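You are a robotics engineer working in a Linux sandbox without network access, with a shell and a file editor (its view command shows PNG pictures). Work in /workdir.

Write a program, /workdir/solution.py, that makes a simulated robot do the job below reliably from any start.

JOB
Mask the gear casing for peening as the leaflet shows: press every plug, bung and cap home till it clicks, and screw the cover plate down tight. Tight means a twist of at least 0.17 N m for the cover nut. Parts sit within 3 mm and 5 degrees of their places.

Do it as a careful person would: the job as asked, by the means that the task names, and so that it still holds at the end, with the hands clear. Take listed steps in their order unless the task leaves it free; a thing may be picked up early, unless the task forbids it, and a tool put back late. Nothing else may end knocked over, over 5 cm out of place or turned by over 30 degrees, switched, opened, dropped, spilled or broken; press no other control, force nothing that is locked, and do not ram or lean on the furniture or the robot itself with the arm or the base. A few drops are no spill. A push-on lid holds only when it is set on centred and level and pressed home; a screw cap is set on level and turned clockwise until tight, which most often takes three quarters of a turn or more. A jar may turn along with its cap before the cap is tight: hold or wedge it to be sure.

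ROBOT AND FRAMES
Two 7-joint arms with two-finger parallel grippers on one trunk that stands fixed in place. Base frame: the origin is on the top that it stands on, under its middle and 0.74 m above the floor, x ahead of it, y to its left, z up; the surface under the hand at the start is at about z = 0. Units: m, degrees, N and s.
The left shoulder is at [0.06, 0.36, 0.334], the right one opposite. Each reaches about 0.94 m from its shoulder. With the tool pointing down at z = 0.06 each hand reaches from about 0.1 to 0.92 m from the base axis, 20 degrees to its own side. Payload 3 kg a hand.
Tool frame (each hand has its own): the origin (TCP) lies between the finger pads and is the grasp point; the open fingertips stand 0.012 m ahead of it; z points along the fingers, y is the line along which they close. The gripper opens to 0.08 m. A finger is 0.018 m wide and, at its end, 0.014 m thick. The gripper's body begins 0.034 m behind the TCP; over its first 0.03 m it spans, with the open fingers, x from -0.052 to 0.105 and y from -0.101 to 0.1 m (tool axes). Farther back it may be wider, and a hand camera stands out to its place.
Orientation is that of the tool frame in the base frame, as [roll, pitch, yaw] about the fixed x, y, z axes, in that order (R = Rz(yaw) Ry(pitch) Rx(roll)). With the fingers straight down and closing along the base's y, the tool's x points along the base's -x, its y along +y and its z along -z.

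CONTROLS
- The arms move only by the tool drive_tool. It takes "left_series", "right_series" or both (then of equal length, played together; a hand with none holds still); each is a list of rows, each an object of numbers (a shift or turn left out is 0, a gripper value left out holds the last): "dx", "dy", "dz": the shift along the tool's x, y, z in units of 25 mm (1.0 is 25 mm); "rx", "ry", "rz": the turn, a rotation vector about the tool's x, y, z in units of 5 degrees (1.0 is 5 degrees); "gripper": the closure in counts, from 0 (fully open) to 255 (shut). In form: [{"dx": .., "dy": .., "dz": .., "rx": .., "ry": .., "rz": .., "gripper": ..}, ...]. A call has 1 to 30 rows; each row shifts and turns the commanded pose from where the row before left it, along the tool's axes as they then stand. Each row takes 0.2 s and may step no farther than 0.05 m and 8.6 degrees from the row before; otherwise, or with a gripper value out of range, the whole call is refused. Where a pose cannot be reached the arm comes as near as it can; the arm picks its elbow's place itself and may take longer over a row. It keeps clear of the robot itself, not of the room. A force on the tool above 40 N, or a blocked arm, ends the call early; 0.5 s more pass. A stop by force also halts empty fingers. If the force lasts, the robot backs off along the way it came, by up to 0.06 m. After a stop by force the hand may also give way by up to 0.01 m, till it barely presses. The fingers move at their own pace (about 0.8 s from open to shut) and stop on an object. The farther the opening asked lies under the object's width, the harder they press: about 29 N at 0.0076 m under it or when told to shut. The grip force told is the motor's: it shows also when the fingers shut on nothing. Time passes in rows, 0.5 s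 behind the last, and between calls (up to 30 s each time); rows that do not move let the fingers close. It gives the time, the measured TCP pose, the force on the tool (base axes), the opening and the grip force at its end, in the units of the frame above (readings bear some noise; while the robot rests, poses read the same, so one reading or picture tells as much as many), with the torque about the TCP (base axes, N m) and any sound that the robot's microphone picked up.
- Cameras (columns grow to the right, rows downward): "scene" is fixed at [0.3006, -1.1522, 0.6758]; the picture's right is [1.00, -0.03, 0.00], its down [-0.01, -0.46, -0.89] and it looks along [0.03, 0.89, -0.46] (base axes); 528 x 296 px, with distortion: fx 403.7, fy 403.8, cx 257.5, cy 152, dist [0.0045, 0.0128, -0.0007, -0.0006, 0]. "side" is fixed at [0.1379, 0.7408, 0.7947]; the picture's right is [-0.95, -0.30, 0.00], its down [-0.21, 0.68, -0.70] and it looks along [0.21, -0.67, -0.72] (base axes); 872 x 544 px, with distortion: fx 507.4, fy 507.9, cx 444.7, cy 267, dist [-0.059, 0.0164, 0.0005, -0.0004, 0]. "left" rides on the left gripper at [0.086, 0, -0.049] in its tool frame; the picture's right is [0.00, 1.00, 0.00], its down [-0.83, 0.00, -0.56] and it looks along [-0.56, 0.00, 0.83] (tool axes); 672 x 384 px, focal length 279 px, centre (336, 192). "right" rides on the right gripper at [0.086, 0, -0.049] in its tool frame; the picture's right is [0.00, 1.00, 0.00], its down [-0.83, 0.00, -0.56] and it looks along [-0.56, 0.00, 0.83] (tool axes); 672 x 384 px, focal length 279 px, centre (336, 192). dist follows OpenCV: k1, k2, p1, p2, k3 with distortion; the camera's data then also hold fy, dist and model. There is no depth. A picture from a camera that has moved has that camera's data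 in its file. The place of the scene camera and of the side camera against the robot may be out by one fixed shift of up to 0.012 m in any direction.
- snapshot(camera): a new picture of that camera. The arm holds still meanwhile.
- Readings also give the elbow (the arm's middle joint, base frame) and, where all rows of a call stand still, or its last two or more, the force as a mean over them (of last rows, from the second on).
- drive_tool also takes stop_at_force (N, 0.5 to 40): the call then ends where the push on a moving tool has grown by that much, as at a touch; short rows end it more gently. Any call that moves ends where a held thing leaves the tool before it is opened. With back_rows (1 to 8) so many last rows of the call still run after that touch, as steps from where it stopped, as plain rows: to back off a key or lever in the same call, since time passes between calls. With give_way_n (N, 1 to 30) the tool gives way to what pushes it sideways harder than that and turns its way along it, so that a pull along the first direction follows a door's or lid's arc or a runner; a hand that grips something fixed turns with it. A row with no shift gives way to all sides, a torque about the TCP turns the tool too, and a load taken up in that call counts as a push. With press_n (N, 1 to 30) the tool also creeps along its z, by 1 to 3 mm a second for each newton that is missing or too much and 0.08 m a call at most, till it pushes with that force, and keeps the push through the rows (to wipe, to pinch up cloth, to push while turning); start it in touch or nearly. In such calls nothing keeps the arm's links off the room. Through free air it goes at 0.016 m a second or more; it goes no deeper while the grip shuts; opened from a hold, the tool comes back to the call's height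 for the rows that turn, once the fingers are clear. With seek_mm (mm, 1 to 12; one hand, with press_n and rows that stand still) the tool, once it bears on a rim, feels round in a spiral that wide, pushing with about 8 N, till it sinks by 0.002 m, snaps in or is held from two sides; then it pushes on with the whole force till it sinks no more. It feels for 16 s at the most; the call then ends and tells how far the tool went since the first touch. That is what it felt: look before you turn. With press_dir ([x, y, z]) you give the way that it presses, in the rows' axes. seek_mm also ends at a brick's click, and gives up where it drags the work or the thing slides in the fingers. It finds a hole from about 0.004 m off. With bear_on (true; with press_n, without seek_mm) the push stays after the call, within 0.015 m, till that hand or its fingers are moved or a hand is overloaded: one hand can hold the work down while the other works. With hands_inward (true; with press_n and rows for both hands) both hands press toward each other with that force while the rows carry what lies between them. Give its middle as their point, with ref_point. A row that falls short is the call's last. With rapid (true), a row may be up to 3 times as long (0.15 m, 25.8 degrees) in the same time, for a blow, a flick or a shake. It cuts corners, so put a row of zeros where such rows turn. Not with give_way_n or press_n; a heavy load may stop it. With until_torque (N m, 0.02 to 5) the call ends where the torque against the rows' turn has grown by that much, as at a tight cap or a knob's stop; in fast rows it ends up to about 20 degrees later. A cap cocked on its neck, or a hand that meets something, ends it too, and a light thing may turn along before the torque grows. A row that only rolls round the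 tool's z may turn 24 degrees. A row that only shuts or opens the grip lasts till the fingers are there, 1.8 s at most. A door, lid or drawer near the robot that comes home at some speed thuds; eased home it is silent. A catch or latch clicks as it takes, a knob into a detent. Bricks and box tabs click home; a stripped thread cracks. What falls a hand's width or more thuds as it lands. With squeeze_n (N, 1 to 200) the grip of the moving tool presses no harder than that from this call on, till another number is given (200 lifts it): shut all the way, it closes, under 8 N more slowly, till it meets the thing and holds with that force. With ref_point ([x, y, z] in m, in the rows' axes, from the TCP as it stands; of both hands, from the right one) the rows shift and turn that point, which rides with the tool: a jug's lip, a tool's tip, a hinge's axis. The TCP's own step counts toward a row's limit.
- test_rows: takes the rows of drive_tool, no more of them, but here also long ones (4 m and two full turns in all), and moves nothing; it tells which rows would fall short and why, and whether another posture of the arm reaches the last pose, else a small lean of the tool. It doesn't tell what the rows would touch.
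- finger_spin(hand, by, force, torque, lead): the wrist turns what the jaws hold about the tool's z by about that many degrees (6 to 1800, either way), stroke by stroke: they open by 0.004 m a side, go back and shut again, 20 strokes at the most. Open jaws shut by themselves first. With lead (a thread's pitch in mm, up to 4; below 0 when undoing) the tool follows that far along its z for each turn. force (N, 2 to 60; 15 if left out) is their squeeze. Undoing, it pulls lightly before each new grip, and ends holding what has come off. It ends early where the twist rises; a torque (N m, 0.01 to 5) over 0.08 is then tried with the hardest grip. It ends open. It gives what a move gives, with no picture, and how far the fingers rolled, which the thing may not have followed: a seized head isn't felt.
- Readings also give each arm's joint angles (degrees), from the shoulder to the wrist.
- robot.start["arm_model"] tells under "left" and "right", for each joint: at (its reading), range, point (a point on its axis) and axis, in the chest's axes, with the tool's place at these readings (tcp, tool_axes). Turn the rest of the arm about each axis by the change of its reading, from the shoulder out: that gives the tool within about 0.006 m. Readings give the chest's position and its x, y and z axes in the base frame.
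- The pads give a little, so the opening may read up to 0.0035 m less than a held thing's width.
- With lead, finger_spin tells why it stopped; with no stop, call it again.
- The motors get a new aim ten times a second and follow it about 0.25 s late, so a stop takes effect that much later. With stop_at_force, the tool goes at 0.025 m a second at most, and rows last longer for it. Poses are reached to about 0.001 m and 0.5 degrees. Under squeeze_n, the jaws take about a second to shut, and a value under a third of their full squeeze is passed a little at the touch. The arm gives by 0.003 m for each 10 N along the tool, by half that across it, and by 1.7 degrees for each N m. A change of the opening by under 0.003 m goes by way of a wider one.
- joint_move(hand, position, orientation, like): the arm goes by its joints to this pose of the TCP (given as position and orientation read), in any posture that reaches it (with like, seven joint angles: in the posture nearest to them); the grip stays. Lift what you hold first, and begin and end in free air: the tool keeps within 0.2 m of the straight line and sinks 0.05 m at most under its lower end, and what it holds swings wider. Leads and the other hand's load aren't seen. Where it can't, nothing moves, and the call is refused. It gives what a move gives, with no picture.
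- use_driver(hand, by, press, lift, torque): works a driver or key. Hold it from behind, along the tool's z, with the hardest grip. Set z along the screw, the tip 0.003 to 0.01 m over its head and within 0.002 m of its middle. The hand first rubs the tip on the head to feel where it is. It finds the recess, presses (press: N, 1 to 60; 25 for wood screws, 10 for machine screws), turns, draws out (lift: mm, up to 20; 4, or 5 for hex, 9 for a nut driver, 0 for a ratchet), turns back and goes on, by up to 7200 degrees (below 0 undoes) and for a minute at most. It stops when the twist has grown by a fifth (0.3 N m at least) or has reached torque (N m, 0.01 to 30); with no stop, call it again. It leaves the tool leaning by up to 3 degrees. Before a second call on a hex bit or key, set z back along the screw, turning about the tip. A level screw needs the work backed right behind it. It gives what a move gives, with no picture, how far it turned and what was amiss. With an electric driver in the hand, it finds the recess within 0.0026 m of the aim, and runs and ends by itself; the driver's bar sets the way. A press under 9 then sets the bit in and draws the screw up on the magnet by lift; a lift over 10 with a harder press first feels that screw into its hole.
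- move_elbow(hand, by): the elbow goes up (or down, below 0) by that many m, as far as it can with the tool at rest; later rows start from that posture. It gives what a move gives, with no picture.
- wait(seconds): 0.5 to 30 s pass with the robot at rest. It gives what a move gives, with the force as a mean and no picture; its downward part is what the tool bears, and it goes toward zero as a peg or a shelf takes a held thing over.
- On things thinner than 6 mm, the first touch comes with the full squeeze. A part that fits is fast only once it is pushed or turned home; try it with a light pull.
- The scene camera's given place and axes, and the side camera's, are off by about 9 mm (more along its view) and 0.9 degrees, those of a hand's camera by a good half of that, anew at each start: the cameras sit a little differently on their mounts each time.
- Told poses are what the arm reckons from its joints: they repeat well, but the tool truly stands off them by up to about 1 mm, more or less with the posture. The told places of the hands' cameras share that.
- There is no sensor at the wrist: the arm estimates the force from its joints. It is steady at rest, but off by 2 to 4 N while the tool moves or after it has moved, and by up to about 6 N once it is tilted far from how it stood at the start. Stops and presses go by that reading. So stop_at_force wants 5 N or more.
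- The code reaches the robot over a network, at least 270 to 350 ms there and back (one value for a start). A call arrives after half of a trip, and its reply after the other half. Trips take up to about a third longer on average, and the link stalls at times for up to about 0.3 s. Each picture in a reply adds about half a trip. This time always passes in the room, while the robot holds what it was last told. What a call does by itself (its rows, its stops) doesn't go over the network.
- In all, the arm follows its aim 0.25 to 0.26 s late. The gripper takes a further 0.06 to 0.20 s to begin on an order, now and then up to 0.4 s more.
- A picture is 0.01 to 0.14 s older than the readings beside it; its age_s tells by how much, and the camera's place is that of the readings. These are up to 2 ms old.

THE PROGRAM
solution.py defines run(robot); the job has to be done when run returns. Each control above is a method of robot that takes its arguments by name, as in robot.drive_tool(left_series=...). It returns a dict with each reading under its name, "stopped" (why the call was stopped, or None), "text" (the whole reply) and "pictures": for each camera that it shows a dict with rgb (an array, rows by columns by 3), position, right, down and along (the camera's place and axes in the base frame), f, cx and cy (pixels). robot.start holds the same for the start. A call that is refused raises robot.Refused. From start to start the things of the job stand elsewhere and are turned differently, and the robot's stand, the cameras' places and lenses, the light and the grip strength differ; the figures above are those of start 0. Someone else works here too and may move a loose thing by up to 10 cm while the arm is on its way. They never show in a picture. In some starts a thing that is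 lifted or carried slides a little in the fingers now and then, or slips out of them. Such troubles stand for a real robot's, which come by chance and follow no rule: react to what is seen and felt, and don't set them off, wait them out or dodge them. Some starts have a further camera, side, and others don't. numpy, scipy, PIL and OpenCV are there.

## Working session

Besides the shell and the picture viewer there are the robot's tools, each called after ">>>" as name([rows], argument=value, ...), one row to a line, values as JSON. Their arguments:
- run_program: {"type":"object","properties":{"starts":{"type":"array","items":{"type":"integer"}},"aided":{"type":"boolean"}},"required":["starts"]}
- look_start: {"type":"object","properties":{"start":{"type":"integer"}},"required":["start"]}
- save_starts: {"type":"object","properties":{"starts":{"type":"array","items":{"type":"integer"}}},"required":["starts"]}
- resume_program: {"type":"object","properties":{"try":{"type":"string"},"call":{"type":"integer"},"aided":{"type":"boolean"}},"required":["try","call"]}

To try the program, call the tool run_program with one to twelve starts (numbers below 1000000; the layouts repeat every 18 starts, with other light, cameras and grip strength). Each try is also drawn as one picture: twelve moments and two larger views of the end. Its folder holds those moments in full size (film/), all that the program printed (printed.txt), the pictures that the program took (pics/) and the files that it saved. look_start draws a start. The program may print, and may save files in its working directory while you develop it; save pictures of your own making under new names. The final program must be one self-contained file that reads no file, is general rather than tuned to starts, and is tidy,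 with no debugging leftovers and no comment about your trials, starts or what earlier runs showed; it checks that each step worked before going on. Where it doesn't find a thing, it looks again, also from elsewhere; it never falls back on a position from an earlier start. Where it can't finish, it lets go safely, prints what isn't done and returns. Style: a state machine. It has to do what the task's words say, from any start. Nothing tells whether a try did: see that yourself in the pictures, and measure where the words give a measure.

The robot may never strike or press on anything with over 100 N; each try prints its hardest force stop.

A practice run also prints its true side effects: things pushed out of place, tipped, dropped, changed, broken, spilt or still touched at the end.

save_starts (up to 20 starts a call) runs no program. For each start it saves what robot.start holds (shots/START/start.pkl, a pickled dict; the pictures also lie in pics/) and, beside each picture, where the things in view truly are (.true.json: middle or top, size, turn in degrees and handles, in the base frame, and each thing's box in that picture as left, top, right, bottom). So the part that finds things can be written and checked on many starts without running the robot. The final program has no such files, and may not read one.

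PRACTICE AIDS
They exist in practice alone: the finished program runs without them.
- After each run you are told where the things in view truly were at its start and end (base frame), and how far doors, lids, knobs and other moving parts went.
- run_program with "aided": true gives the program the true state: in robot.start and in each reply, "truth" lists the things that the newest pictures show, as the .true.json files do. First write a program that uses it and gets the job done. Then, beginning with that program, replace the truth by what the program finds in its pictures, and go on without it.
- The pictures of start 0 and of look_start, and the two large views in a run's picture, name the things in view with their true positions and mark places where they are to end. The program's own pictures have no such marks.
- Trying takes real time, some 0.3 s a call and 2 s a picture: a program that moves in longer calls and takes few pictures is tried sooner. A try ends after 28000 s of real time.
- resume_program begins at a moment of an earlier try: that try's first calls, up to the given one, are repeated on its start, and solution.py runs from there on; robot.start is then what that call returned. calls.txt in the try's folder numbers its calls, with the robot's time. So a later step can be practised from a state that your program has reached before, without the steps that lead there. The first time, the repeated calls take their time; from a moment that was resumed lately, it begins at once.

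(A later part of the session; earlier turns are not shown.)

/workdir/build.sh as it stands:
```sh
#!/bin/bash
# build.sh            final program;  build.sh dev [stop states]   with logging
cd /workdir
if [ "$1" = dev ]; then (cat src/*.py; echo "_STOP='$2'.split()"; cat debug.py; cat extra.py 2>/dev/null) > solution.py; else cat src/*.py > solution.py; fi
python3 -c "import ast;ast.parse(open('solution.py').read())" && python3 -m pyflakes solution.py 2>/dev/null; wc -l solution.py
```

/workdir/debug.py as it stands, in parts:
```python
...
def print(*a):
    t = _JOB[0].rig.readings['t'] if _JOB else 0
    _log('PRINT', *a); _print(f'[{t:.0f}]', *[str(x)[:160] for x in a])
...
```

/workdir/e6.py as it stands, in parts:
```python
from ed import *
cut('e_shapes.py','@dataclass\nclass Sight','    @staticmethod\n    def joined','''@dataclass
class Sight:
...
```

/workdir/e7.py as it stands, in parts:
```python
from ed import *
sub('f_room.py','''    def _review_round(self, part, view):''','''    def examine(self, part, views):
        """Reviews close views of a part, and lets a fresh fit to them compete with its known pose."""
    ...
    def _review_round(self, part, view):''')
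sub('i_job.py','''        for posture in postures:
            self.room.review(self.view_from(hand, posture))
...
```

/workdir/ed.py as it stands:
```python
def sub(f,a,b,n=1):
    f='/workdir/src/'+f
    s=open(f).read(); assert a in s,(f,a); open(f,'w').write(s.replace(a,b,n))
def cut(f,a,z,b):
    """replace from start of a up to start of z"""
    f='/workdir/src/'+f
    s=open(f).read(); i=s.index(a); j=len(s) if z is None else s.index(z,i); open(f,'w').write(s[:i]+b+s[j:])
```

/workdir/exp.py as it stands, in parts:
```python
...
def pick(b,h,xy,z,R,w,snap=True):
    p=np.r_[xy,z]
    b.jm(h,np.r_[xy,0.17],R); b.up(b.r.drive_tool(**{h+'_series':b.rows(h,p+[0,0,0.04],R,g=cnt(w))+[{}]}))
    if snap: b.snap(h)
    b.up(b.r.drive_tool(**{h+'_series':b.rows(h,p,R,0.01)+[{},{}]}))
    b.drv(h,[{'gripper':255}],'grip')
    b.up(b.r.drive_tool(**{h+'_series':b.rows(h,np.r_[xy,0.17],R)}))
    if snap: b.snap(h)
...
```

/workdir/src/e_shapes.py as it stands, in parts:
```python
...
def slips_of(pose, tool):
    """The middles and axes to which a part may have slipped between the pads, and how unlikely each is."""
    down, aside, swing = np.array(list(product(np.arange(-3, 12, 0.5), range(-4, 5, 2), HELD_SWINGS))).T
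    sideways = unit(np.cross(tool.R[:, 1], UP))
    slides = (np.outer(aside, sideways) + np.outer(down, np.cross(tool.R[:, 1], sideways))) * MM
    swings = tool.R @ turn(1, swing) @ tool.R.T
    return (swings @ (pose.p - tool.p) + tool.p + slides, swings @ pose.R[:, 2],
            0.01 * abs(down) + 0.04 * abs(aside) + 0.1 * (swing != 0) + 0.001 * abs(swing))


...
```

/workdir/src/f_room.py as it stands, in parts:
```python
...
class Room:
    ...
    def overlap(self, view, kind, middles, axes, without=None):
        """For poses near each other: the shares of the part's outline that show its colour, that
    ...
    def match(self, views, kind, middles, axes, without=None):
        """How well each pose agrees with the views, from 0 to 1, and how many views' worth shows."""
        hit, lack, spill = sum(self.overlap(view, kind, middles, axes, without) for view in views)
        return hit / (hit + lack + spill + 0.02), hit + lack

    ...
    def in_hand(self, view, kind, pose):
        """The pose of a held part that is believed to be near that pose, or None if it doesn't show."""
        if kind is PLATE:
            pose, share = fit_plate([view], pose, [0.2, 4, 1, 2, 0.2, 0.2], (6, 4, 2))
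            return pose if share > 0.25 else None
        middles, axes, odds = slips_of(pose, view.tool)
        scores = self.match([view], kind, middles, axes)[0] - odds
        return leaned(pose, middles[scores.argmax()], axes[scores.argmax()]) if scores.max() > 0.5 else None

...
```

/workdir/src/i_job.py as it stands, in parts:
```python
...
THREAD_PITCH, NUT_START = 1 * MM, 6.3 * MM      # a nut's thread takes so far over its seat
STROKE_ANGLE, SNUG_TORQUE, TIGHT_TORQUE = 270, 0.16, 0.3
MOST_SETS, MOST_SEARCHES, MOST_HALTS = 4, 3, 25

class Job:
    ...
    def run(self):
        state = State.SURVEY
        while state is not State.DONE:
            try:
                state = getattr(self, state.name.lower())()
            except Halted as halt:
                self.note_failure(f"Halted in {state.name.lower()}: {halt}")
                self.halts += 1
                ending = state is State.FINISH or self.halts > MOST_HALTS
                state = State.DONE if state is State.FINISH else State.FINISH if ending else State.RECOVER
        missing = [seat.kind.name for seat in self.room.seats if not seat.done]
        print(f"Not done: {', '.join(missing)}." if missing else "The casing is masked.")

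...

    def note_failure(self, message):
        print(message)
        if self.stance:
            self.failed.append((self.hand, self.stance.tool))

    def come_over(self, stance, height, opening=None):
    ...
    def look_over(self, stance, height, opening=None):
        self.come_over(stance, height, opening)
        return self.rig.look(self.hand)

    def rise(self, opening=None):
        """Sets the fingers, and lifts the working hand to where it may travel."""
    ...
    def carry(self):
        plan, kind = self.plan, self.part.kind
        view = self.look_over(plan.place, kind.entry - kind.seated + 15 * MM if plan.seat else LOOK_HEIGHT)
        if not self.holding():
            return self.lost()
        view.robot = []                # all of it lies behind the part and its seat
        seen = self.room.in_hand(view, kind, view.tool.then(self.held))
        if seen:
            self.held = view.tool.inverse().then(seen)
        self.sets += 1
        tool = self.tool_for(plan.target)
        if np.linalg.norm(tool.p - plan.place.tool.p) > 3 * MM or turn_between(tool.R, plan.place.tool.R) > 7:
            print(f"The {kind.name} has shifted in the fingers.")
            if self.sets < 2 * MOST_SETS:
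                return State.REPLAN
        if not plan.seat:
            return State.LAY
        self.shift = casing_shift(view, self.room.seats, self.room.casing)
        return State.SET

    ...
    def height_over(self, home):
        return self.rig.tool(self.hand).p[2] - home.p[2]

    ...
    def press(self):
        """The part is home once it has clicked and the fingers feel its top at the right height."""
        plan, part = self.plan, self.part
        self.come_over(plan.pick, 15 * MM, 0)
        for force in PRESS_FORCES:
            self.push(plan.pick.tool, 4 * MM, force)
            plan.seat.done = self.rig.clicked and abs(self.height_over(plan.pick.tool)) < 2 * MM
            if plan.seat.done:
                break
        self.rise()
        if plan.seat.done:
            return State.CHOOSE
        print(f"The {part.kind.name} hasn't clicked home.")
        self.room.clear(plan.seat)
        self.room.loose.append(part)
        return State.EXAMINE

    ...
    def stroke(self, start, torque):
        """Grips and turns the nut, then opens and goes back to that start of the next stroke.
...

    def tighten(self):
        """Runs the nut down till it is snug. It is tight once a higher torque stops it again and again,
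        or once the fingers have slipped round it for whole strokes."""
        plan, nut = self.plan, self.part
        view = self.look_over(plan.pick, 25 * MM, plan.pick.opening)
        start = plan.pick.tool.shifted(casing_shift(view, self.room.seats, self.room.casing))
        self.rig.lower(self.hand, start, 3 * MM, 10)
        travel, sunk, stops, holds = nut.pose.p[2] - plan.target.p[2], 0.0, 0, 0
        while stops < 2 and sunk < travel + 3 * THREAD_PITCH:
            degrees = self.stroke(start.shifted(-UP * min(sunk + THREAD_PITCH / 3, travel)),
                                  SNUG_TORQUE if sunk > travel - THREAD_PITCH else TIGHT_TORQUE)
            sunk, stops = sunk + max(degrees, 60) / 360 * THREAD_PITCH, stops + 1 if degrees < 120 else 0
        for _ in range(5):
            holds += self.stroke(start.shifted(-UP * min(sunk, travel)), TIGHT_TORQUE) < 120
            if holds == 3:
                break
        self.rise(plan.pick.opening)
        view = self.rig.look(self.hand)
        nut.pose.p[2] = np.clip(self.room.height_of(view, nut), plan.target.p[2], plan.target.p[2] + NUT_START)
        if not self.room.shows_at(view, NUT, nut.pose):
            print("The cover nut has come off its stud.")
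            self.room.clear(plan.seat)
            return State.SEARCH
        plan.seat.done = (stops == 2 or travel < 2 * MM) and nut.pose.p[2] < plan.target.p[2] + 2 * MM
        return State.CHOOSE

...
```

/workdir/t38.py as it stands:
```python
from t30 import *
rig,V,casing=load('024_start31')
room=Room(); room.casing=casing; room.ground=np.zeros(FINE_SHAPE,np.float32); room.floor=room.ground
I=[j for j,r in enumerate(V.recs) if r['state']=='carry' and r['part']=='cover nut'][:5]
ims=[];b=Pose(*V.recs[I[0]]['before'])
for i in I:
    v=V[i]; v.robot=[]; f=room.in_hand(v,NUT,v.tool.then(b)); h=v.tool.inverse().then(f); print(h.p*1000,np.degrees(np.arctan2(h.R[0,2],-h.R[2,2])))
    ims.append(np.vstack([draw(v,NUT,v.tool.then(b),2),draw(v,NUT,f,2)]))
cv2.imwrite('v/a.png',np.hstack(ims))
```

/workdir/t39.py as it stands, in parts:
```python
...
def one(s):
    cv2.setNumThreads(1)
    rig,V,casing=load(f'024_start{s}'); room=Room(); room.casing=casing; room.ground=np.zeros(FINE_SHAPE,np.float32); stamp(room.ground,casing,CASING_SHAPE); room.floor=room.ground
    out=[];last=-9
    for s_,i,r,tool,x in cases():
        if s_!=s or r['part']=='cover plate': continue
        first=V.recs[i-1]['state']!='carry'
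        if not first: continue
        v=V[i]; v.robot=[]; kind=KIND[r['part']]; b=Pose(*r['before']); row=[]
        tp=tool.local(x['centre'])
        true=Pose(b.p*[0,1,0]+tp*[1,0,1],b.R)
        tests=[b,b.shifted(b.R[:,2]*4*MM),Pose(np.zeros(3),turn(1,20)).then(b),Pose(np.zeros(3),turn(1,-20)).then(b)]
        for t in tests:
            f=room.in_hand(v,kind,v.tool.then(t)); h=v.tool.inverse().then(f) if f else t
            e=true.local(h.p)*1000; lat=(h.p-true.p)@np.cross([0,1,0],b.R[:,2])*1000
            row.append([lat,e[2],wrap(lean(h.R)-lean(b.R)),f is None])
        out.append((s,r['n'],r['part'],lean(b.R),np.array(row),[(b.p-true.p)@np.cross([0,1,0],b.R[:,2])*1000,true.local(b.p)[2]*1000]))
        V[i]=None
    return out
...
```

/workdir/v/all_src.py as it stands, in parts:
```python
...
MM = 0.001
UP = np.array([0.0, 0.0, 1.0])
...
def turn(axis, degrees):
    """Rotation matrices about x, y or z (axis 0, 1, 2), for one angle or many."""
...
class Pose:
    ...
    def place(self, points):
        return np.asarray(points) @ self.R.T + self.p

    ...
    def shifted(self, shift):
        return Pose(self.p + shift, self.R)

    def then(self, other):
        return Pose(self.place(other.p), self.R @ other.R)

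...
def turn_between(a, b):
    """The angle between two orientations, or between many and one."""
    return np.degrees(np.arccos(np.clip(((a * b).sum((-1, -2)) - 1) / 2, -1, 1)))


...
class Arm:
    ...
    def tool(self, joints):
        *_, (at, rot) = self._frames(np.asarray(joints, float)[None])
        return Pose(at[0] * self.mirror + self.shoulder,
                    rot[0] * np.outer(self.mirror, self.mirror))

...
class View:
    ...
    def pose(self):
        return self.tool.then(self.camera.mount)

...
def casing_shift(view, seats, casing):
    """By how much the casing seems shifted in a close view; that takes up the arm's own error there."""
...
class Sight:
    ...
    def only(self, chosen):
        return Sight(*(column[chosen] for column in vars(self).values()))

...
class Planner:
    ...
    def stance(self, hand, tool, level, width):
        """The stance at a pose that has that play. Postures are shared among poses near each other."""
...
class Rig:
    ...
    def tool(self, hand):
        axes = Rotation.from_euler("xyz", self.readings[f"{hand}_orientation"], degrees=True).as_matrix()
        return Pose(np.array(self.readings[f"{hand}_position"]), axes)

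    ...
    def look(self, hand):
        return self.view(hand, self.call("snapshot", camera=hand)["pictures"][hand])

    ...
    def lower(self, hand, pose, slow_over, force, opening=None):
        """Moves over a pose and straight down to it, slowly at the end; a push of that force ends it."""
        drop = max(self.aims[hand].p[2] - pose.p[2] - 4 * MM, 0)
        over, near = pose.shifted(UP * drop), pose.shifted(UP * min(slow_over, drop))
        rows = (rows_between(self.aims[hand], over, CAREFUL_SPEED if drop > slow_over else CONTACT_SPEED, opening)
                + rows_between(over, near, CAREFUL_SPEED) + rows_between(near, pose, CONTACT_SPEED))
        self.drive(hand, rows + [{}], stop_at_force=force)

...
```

View /workdir/v/a.png

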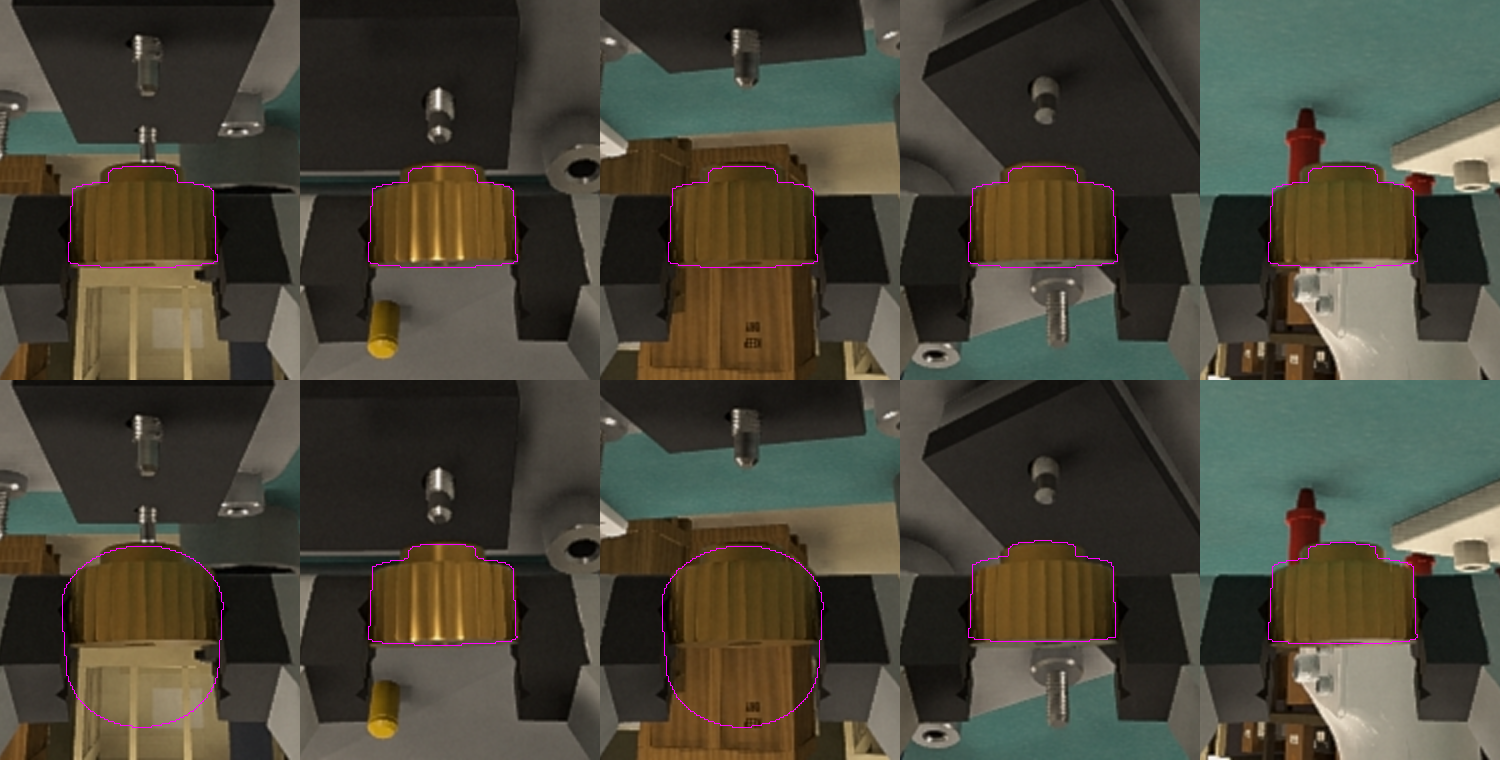

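```bash
cd /workdir && python3 - <<'P'
from ed import *
sub('f_room.py','''        scores = self.match([view], kind, middles, axes)[0] - odds
''','''        hit, lack, spill = self.overlap(view, kind, middles, axes)
        scores = hit / (hit + lack + 0.02) - 0.3 * spill - odds       # things far behind may have its colour too
''')
sub('e_shapes.py','0.01 * abs(down) + 0.04','0.007 * abs(down) + 0.04')
sub('../t39.py',"        if not first: continue\n","        if not first or r['part']=='cover nut' and 0: continue\n")
sub('../t39.py',"tests=[b,b.shifted(b.R[:,2]*4*MM),Pose(np.zeros(3),turn(1,20)).then(b),Pose(np.zeros(3),turn(1,-20)).then(b)]","tests=[b,b.shifted(v.tool.R[2]*4*MM),Pose(np.zeros(3),turn(1,45)).then(b),Pose(np.zeros(3),turn(1,-45)).then(b)]")
P
python3 t38.py;  time OMP_NUM_THREADS=1 python3 t39.py
```

```text
[ 4.31 -0.    8.15] -28.071444089736772
[4.53 0.   9.09] -28.071444089736765
[ 6.71  0.   12.54] -28.07144408973677
[4.54 0.   9.09] -28.071444089736765
[ 4.55 -0.    8.59] -28.071444089736772
181 prior rms [0.59 0.89] mean [ 0.04 -0.25]
asis mean [ 0.01 -0.55  0.  ] rms [0.55 0.87 0.  ] bad 6 none 0.0 [('stud cap', 2), ('wide plug', 2), ('small plug', 2)]
    (30, 338, 'stud cap') -80 [3.76 2.98 0.   0.  ] [1.8 3. ]
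    (30, 362, 'stud cap') -56 [2.16 0.92 0.   0.  ] [ 2.2 -0.1]
    (32, 302, 'wide plug') 35 [-0.22 -2.94  0.    0.  ] [-0.2 -1.4]
    (32, 520, 'small plug') 70 [-0.68 -6.63  0.    0.  ] [-0.7 -0.6]
    (34, 538, 'small plug') 42 [ 0.08 -3.27  0.    0.  ] [ 0.1 -0.3]
    (40, 233, 'wide plug') 35 [ 0.9  -2.54  0.    0.  ] [ 0.9 -1. ]
slid mean [ 0.04 -0.43 -0.  ] rms [0.53 0.9  0.  ] bad 17 none 0.0 [('stud cap', 8), ('small plug', 5), ('wide plug', 3), ('large bung', 1)]
    (30, 338, 'stud cap') -80 [3.26 2.98 0.   0.  ] [1.8 3. ]
    (30, 362, 'stud cap') -56 [2.16 0.42 0.   0.  ] [ 2.2 -0.1]
    (30, 380, 'stud cap') 56 [-0.18  2.86  0.    0.  ] [-0.2 -1.1]
    (31, 396, 'stud cap') 14 [-0.23  3.43  0.    0.  ] [-0.2 -0.1]
    (32, 302, 'wide plug') 35 [-0.22 -2.94  0.    0.  ] [-0.2 -1.4]
    (32, 321, 'wide plug') 28 [-0.6   4.76  0.    0.  ] [-0.6  0.8]
    (32, 377, 'stud cap') 49 [-0.62  4.42  0.    0.  ] [-0.6  0.4]
    (32, 394, 'stud cap') 14 [-0.2   4.41  0.    0.  ] [-0.2  0.4]
    (32, 520, 'small plug') 70 [-0.69 -3.63  0.    0.  ] [-0.7 -0.6]
    (34, 434, 'stud cap') 63 [-1.76 -2.7   0.    0.  ] [-1.8  0.8]
    (34, 504, 'small plug') 0 [-0.56  2.95  0.    0.  ] [-0.5 -0.6]
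    (36, 254, 'wide plug') 70 [-0.8  -3.44  0.    0.  ] [-0.8 -0.4]
    (39, 290, 'large bung') 28 [1.06 3.61 0.   0.  ] [ 1.1 -0.4]
    (39, 457, 'stud cap') 7 [0.49 3.64 0.   0.  ] [ 0.5 -0.4]
    (39, 527, 'small plug') 0 [-0.43  2.69  0.    0.  ] [-0.4 -1.3]
    (39, 592, 'small plug') -14 [-0.39  3.75  0.    0.  ] [-0.4 -0.3]
    (40, 449, 'small plug') 49 [ 0.41 -2.58  0.    0.  ] [ 0.4 -0.6]
rot+ mean [ 0.95 -0.94  5.  ] rms [1.15 1.2  5.  ] bad 126 none 0.0 [('stud cap', 45), ('small plug', 28), ('wide plug', 18), ('small bung', 12), ('large bung', 12), ('cover nut', 11)]
rot- mean [-1.09 -0.41 -5.  ] rms [1.22 0.91 5.  ] bad 167 none 0.0 [('small plug', 58), ('stud cap', 45), ('wide plug', 29), ('small bung', 12), ('large bung', 12), ('cover nut', 11)]
real	1m9.456s
user	1m57.169s
sys	0m14.019s
```

```bash
cd /workdir && python3 - <<'P'
from ed import *
cut('i_job.py','''    def tighten(self):''','''        self.rise(plan.pick.opening)
        view = self.rig.look(self.hand)
        nut.pose''','''    def tighten(self):
        """Runs the nut down till it is snug or shows on the plate. It is tight once a higher torque
        stops it again and again, or once the fingers have slipped round it for whole strokes."""
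        plan, nut = self.plan, self.part
        view = self.look_over(plan.pick, 25 * MM, plan.pick.opening)
        start = plan.pick.tool.shifted(casing_shift(view, self.room.seats, self.room.casing))
        self.rig.lower(self.hand, start, 3 * MM, 10)
        travel, sunk, stops, holds = nut.pose.p[2] - plan.target.p[2], 0.0, 0, 0
        snug = travel < 2 * MM
        while not snug and sunk < travel + 1.6 * THREAD_PITCH:
            degrees = self.stroke(start.shifted(-UP * min(sunk + THREAD_PITCH / 3, travel)),
                                  SNUG_TORQUE if sunk > travel - THREAD_PITCH else TIGHT_TORQUE)
            sunk, stops = sunk + max(degrees, 60) / 360 * THREAD_PITCH, stops + 1 if degrees < 120 else 0
            snug = stops == 2
        for _ in range(LAST_STROKES if snug else 0):
            holds += self.stroke(start.shifted(-UP * travel), TIGHT_TORQUE) < 120
            if holds == 3:
                break
''')
sub('i_job.py','''plan.seat.done = (stops == 2 or travel < 2 * MM) and nut''','''plan.seat.done = snug and nut''')
sub('i_job.py','''STROKE_ANGLE, SNUG_TORQUE, TIGHT_TORQUE = 270, 0.16, 0.3
MOST_SETS, MOST_SEARCHES, MOST_HALTS = 4, 3, 25''','''STROKE_ANGLE, LAST_STROKES, SNUG_TORQUE, TIGHT_TORQUE = 270, 6, 0.16, 0.3
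MOST_SETS, MOST_SEARCHES, MOST_HALTS = 2, 3, 25''')
sub('i_job.py','''            plan.seat.done = self.rig.clicked and abs(self.height_over(plan.pick.tool)) < 2 * MM
            if plan.seat.done:
                break
        self.rise()
''','''            if self.rig.clicked and self.height_over(plan.pick.tool) < MM:
                break
        plan.seat.done = self.rig.clicked and abs(self.height_over(plan.pick.tool)) < 2 * MM
        self.rise()
''')
sub('i_job.py','''        if np.linalg.norm(tool.p - plan.place.tool.p) > 3 * MM or turn_between(tool.R, plan.place.tool.R) > 7:
''','''        slip = (tool.p - plan.place.tool.p) / MM
        if np.hypot(*slip[:2]) > 3 or not -3 < slip[2] < 9 or turn_between(tool.R, plan.place.tool.R) > 7:
''')
sub('i_job.py','''                self.note_failure(f"Halted in {state.name.lower()}: {halt}")
''','''                self.note_failure(f"Halted in {state.name.lower()}: {halt}", weight=2)
''')
sub('i_job.py','''    def note_failure(self, message):
        print(message)
        if self.stance:
            self.failed.append((self.hand, self.stance.tool))
''','''    def note_failure(self, message, weight=1):
        print(message)
        if self.stance:
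            self.failed += [(self.hand, self.stance.tool)] * weight
''')
P
(OMP_NUM_THREADS=1 timeout 575 python3 t7.py | cut -c1-170)
```

```text
start 0 33s worst 8s done 17 LEFT []
   wide plug   [394. 454.  13.] t 73 l  c7.7 3.2 0.7 th70 o7.5 z28.7 w8 lean15 roll-14 skew0 [1, 1] 0.6s
start 1 50s worst 10s done 17 LEFT []
   wide plug   [489. 232.  10.] t101 l RELAY [460. 510.  12.] t101 c5.5 1.1 0.7 th91 o5.0 z13.8 w22 lean10 roll0 skew-8 [1, 1] 9.1s
   small plug  [466. 287.  19.] t 96 l RELAY [460. 510.   8.] t96 c6.4 2.1 0.6 th71 o8.2 z7.8 w20 lean25 roll0 skew-1 [1, 1] 8.9s
start 2 92s worst 17s done 17 LEFT []
   wide plug   [474. 377.  10.] t103 l RELAY [ 420. -270.   12.] t101 c7.0 1.9 0.6 th88 o7.6 z5.5 w22 lean15 roll0 skew1 [1, 2] 17.1s
   wide plug   [ 420. -270.   12.] t101 l  c7.6 1.8 1.0 th70 o10.5 z28.7 w10 lean31 roll0 skew0 [1, 2] 0.4s
   stud cap    [ 210. -212.   11.] t  1 r  c4.7 1.5 1.4 th35 o0.0 z18.1 w18 lean35 roll1 skew0 [1, 1] 13.7s
   small plug  [468. 599.  16.] t  1 l  c4.0 0.5 0.9 th49 o3.0 z31.7 w18 lean49 roll1 skew0 [2, 1] 13.2s
start 3 33s worst 10s done 17 LEFT []
start 4 51s worst 15s done 17 LEFT []
   cover nut   [423.  45.   7.] t  1 r  c5.6 2.9 0.2 th7 o3.0 z18.4 w8 lean6 roll-0 skew-0 [1, 1] 0.5s
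   stud cap    [ 140. -156.   11.] t  0 r  c4.5 1.3 1.3 th35 o0.0 z18.1 w18 lean35 roll0 skew0 [1, 1] 15.0s
   small plug  [342. 586.   8.] t 97 l  c7.0 2.2 0.6 th70 o9.0 z28.7 w10 lean27 roll0 skew-0 [1, 2] 0.4s
start 5 89s worst 27s done 17 LEFT []
   wide plug   [472. 351.  10.] t101 l RELAY [540. 430.  12.] t101 c7.0 1.4 0.4 th62 o8.3 z19.6 w26 lean40 roll0 skew-14 [1, 1] 10.3s
   wide plug   [540. 430.  12.] t101 l  c7.3 1.5 0.9 th70 o10.5 z28.7 w10 lean31 roll0 skew0 [1, 1] 0.3s
   small plug  [218. 268.  11.] t109 r RELAY [ 420. -370.    8.] t96 c11.0 3.6 1.7 th94 o10.2 z6.3 w22 lean15 roll0 skew6 [2, 1] 19.7s
   small plug  [ 420. -370.    8.] t 96 r  c8.3 1.5 1.8 th70 o10.5 z28.7 w18 lean26 roll0 skew0 [1, 1] 0.6s
   small plug  [170. 263.   7.] t 96 r RELAY [ 420. -370.    8.] t96 c17.5 9.5 1.5 th102 o7.9 z-1.7 w12 lean7 roll5 skew5 [2, 1] 26.7s
   small plug  [ 420. -370.    8.] t 96 l  c8.9 1.8 2.1 th70 o10.5 z28.7 w18 lean26 roll0 skew0 [3, 2] 0.4s
start 6 31s worst 11s done 17 LEFT []
   cover plate [ 443. -296.    9.] t  0 r RELAY [ 420. -570.    6.] t0 c7.3 5.7 0.7 th25 o12.2 z19.5 w14 lean25 roll-5 skew-5 [1, 3] 2.2s
start 7 41s worst 11s done 17 LEFT []
   small plug  [338. 347.  19.] t 96 l RELAY [420. 520.   8.] t96 c6.9 2.8 0.4 th56 o9.1 z1.3 w20 lean40 roll0 skew-3 [1, 1] 9.0s
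   small plug  [201. 199.   7.] t 97 r RELAY [ 420. -470.    8.] t96 c7.7 1.4 1.3 th87 o7.5 z14.3 w24 lean10 roll0 skew-1 [1, 1] 11.0s
   small plug  [ 420. -470.    8.] t 96 r  c7.7 1.0 1.9 th49 o10.5 z31.7 w14 lean47 roll-0 skew0 [1, 2] 0.4s
start 8 21s worst 6s done 17 LEFT []
start 9 30s worst 4s done 17 LEFT []
start 10 40s worst 18s done 17 LEFT []
   cover plate [ 285. -292.    9.] t  0 l  c6.0 3.4 0.9 th0 o0.0 z13.6 w8 lean0 roll0 skew0 [3, 1] 0.3s
   wide plug   [238. 437.  10.] t100 l RELAY [550. 380.  12.] t101 c9.2 4.0 0.9 th125 o6.1 z13.8 w26 lean25 roll0 skew2 [3, 2] 17.5s
start 11 46s worst 12s done 17 LEFT []
   wide plug   [459. 270.  10.] t101 l RELAY [450. 470.  12.] t101 c5.2 0.9 0.6 th82 o5.5 z11.2 w26 lean20 roll0 skew3 [1, 1] 9.3s
   small plug  [276. 256.  11.] t115 r RELAY [ 420. -570.    8.] t96 c9.0 1.4 1.8 th95 o7.8 z21.9 w24 lean20 roll0 skew0 [3, 1] 12.1s
   small plug  [ 420. -570.    8.] t 96 r  c8.4 0.8 3.3 th49 o10.5 z28.7 w14 lean47 roll-0 skew-0 [1, 1] 0.5s
start 12 42s worst 17s done 17 LEFT []
   stud cap    [ 135. -264.   11.] t  0 l  c10.6 4.8 1.4 th28 o10.5 z22.6 w8 lean28 roll-0 skew-0 [3, 3] 1.2s
   stud cap    [ 182. -183.    8.] t 86 l RELAY [420. 530.   8.] t90 c7.5 2.0 1.4 th76 o8.1 z7.9 w11 lean10 roll0 skew-1 [1, 2] 16.9s
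   stud cap    [420. 530.   8.] t 90 l  c7.6 0.6 3.2 th56 o9.0 z15.1 w18 lean34 roll-0 skew0 [1, 2] 0.5s
   small plug  [324. 430.   8.] t 97 l  c7.1 2.1 0.7 th49 o10.5 z28.7 w14 lean48 roll-0 skew0 [2, 1] 0.7s
start 13 46s worst 9s done 17 LEFT []
   cover plate [160. 127.   5.] t  0 r RELAY [ 480. -410.    6.] t0 c6.7 3.9 1.6 th16 o4.3 z18.9 w14 lean16 roll5 skew5 [1, 2] 2.6s
   stud cap    [ 508. -233.    7.] t 90 r  c7.1 1.6 1.6 th63 o9.0 z15.1 w10 lean27 roll0 skew0 [1, 1] 1.0s
start 14 53s worst 18s done 17 LEFT []
   wide plug   [260. 433.  28.] t  1 r  c3.6 1.2 0.5 th35 o0.0 z31.7 w18 lean35 roll0 skew0 [1, 1] 18.4s
   small plug  [354. 345.  16.] t  1 r  c5.0 3.4 0.2 th0 o1.5 z31.7 w8 lean1 roll1 skew-0 [1, 1] 1.1s
   small plug  [209. 228.   8.] t 98 r RELAY [ 420. -370.    8.] t96 c8.0 3.0 1.0 th83 o10.4 z11.7 w16 lean15 roll0 skew-5 [1, 1] 12.7s
start 15 43s worst 15s done 17 LEFT []
   stud cap    [ 273. -121.    8.] t 87 l RELAY [420. 550.   8.] t90 c7.9 1.3 1.8 th102 o8.1 z14.3 w23 lean15 roll0 skew-8 [2, 1] 14.7s
   stud cap    [420. 550.   8.] t 90 l  c7.7 0.4 3.5 th56 o9.0 z15.1 w18 lean34 roll-0 skew-0 [1, 2] 0.5s
start 16 46s worst 19s done 17 LEFT []
   cover plate [ 292. -165.    9.] t  0 l  c6.4 3.3 1.4 th0 o0.0 z13.6 w8 lean0 roll0 skew0 [2, 1] 0.4s
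   wide plug   [241. 406.  10.] t101 r RELAY [ 420. -420.   12.] t101 c8.7 2.5 1.0 th120 o7.2 z3.4 w24 lean21 roll-5 skew3 [1, 2] 19.3s
   wide plug   [ 420. -420.   12.] t101 r  c7.4 1.6 2.1 th56 o7.5 z31.7 w14 lean45 roll-0 skew-0 [1, 2] 0.4s
   stud cap    [ 510. -106.    6.] t 90 r  c8.3 1.2 3.1 th70 o9.0 z13.6 w10 lean20 roll0 skew0 [2, 1] 0.6s
   small plug  [210. 169.   7.] t 98 r RELAY [ 420. -420.    8.] t96 c6.2 1.6 0.6 th73 o8.2 z12.7 w20 lean25 roll0 skew3 [1, 1] 8.0s
start 17 42s worst 14s done 17 LEFT []
   stud cap    [ 212. -493.   11.] t  0 r  c4.9 1.2 1.5 th42 o0.0 z19.6 w18 lean42 roll-0 skew0 [1, 1] 13.7s
   small plug  [212.   5.   7.] t 96 l RELAY [420. 440.   8.] t96 c9.3 4.0 1.3 th86 o8.5 z23.1 w20 lean10 roll0 skew-6 [1, 1] 12.9s
```

```bash
cd /workdir && ls extra.py 2>/dev/null; ./build.sh dev
```

```text
2402 solution.py
```

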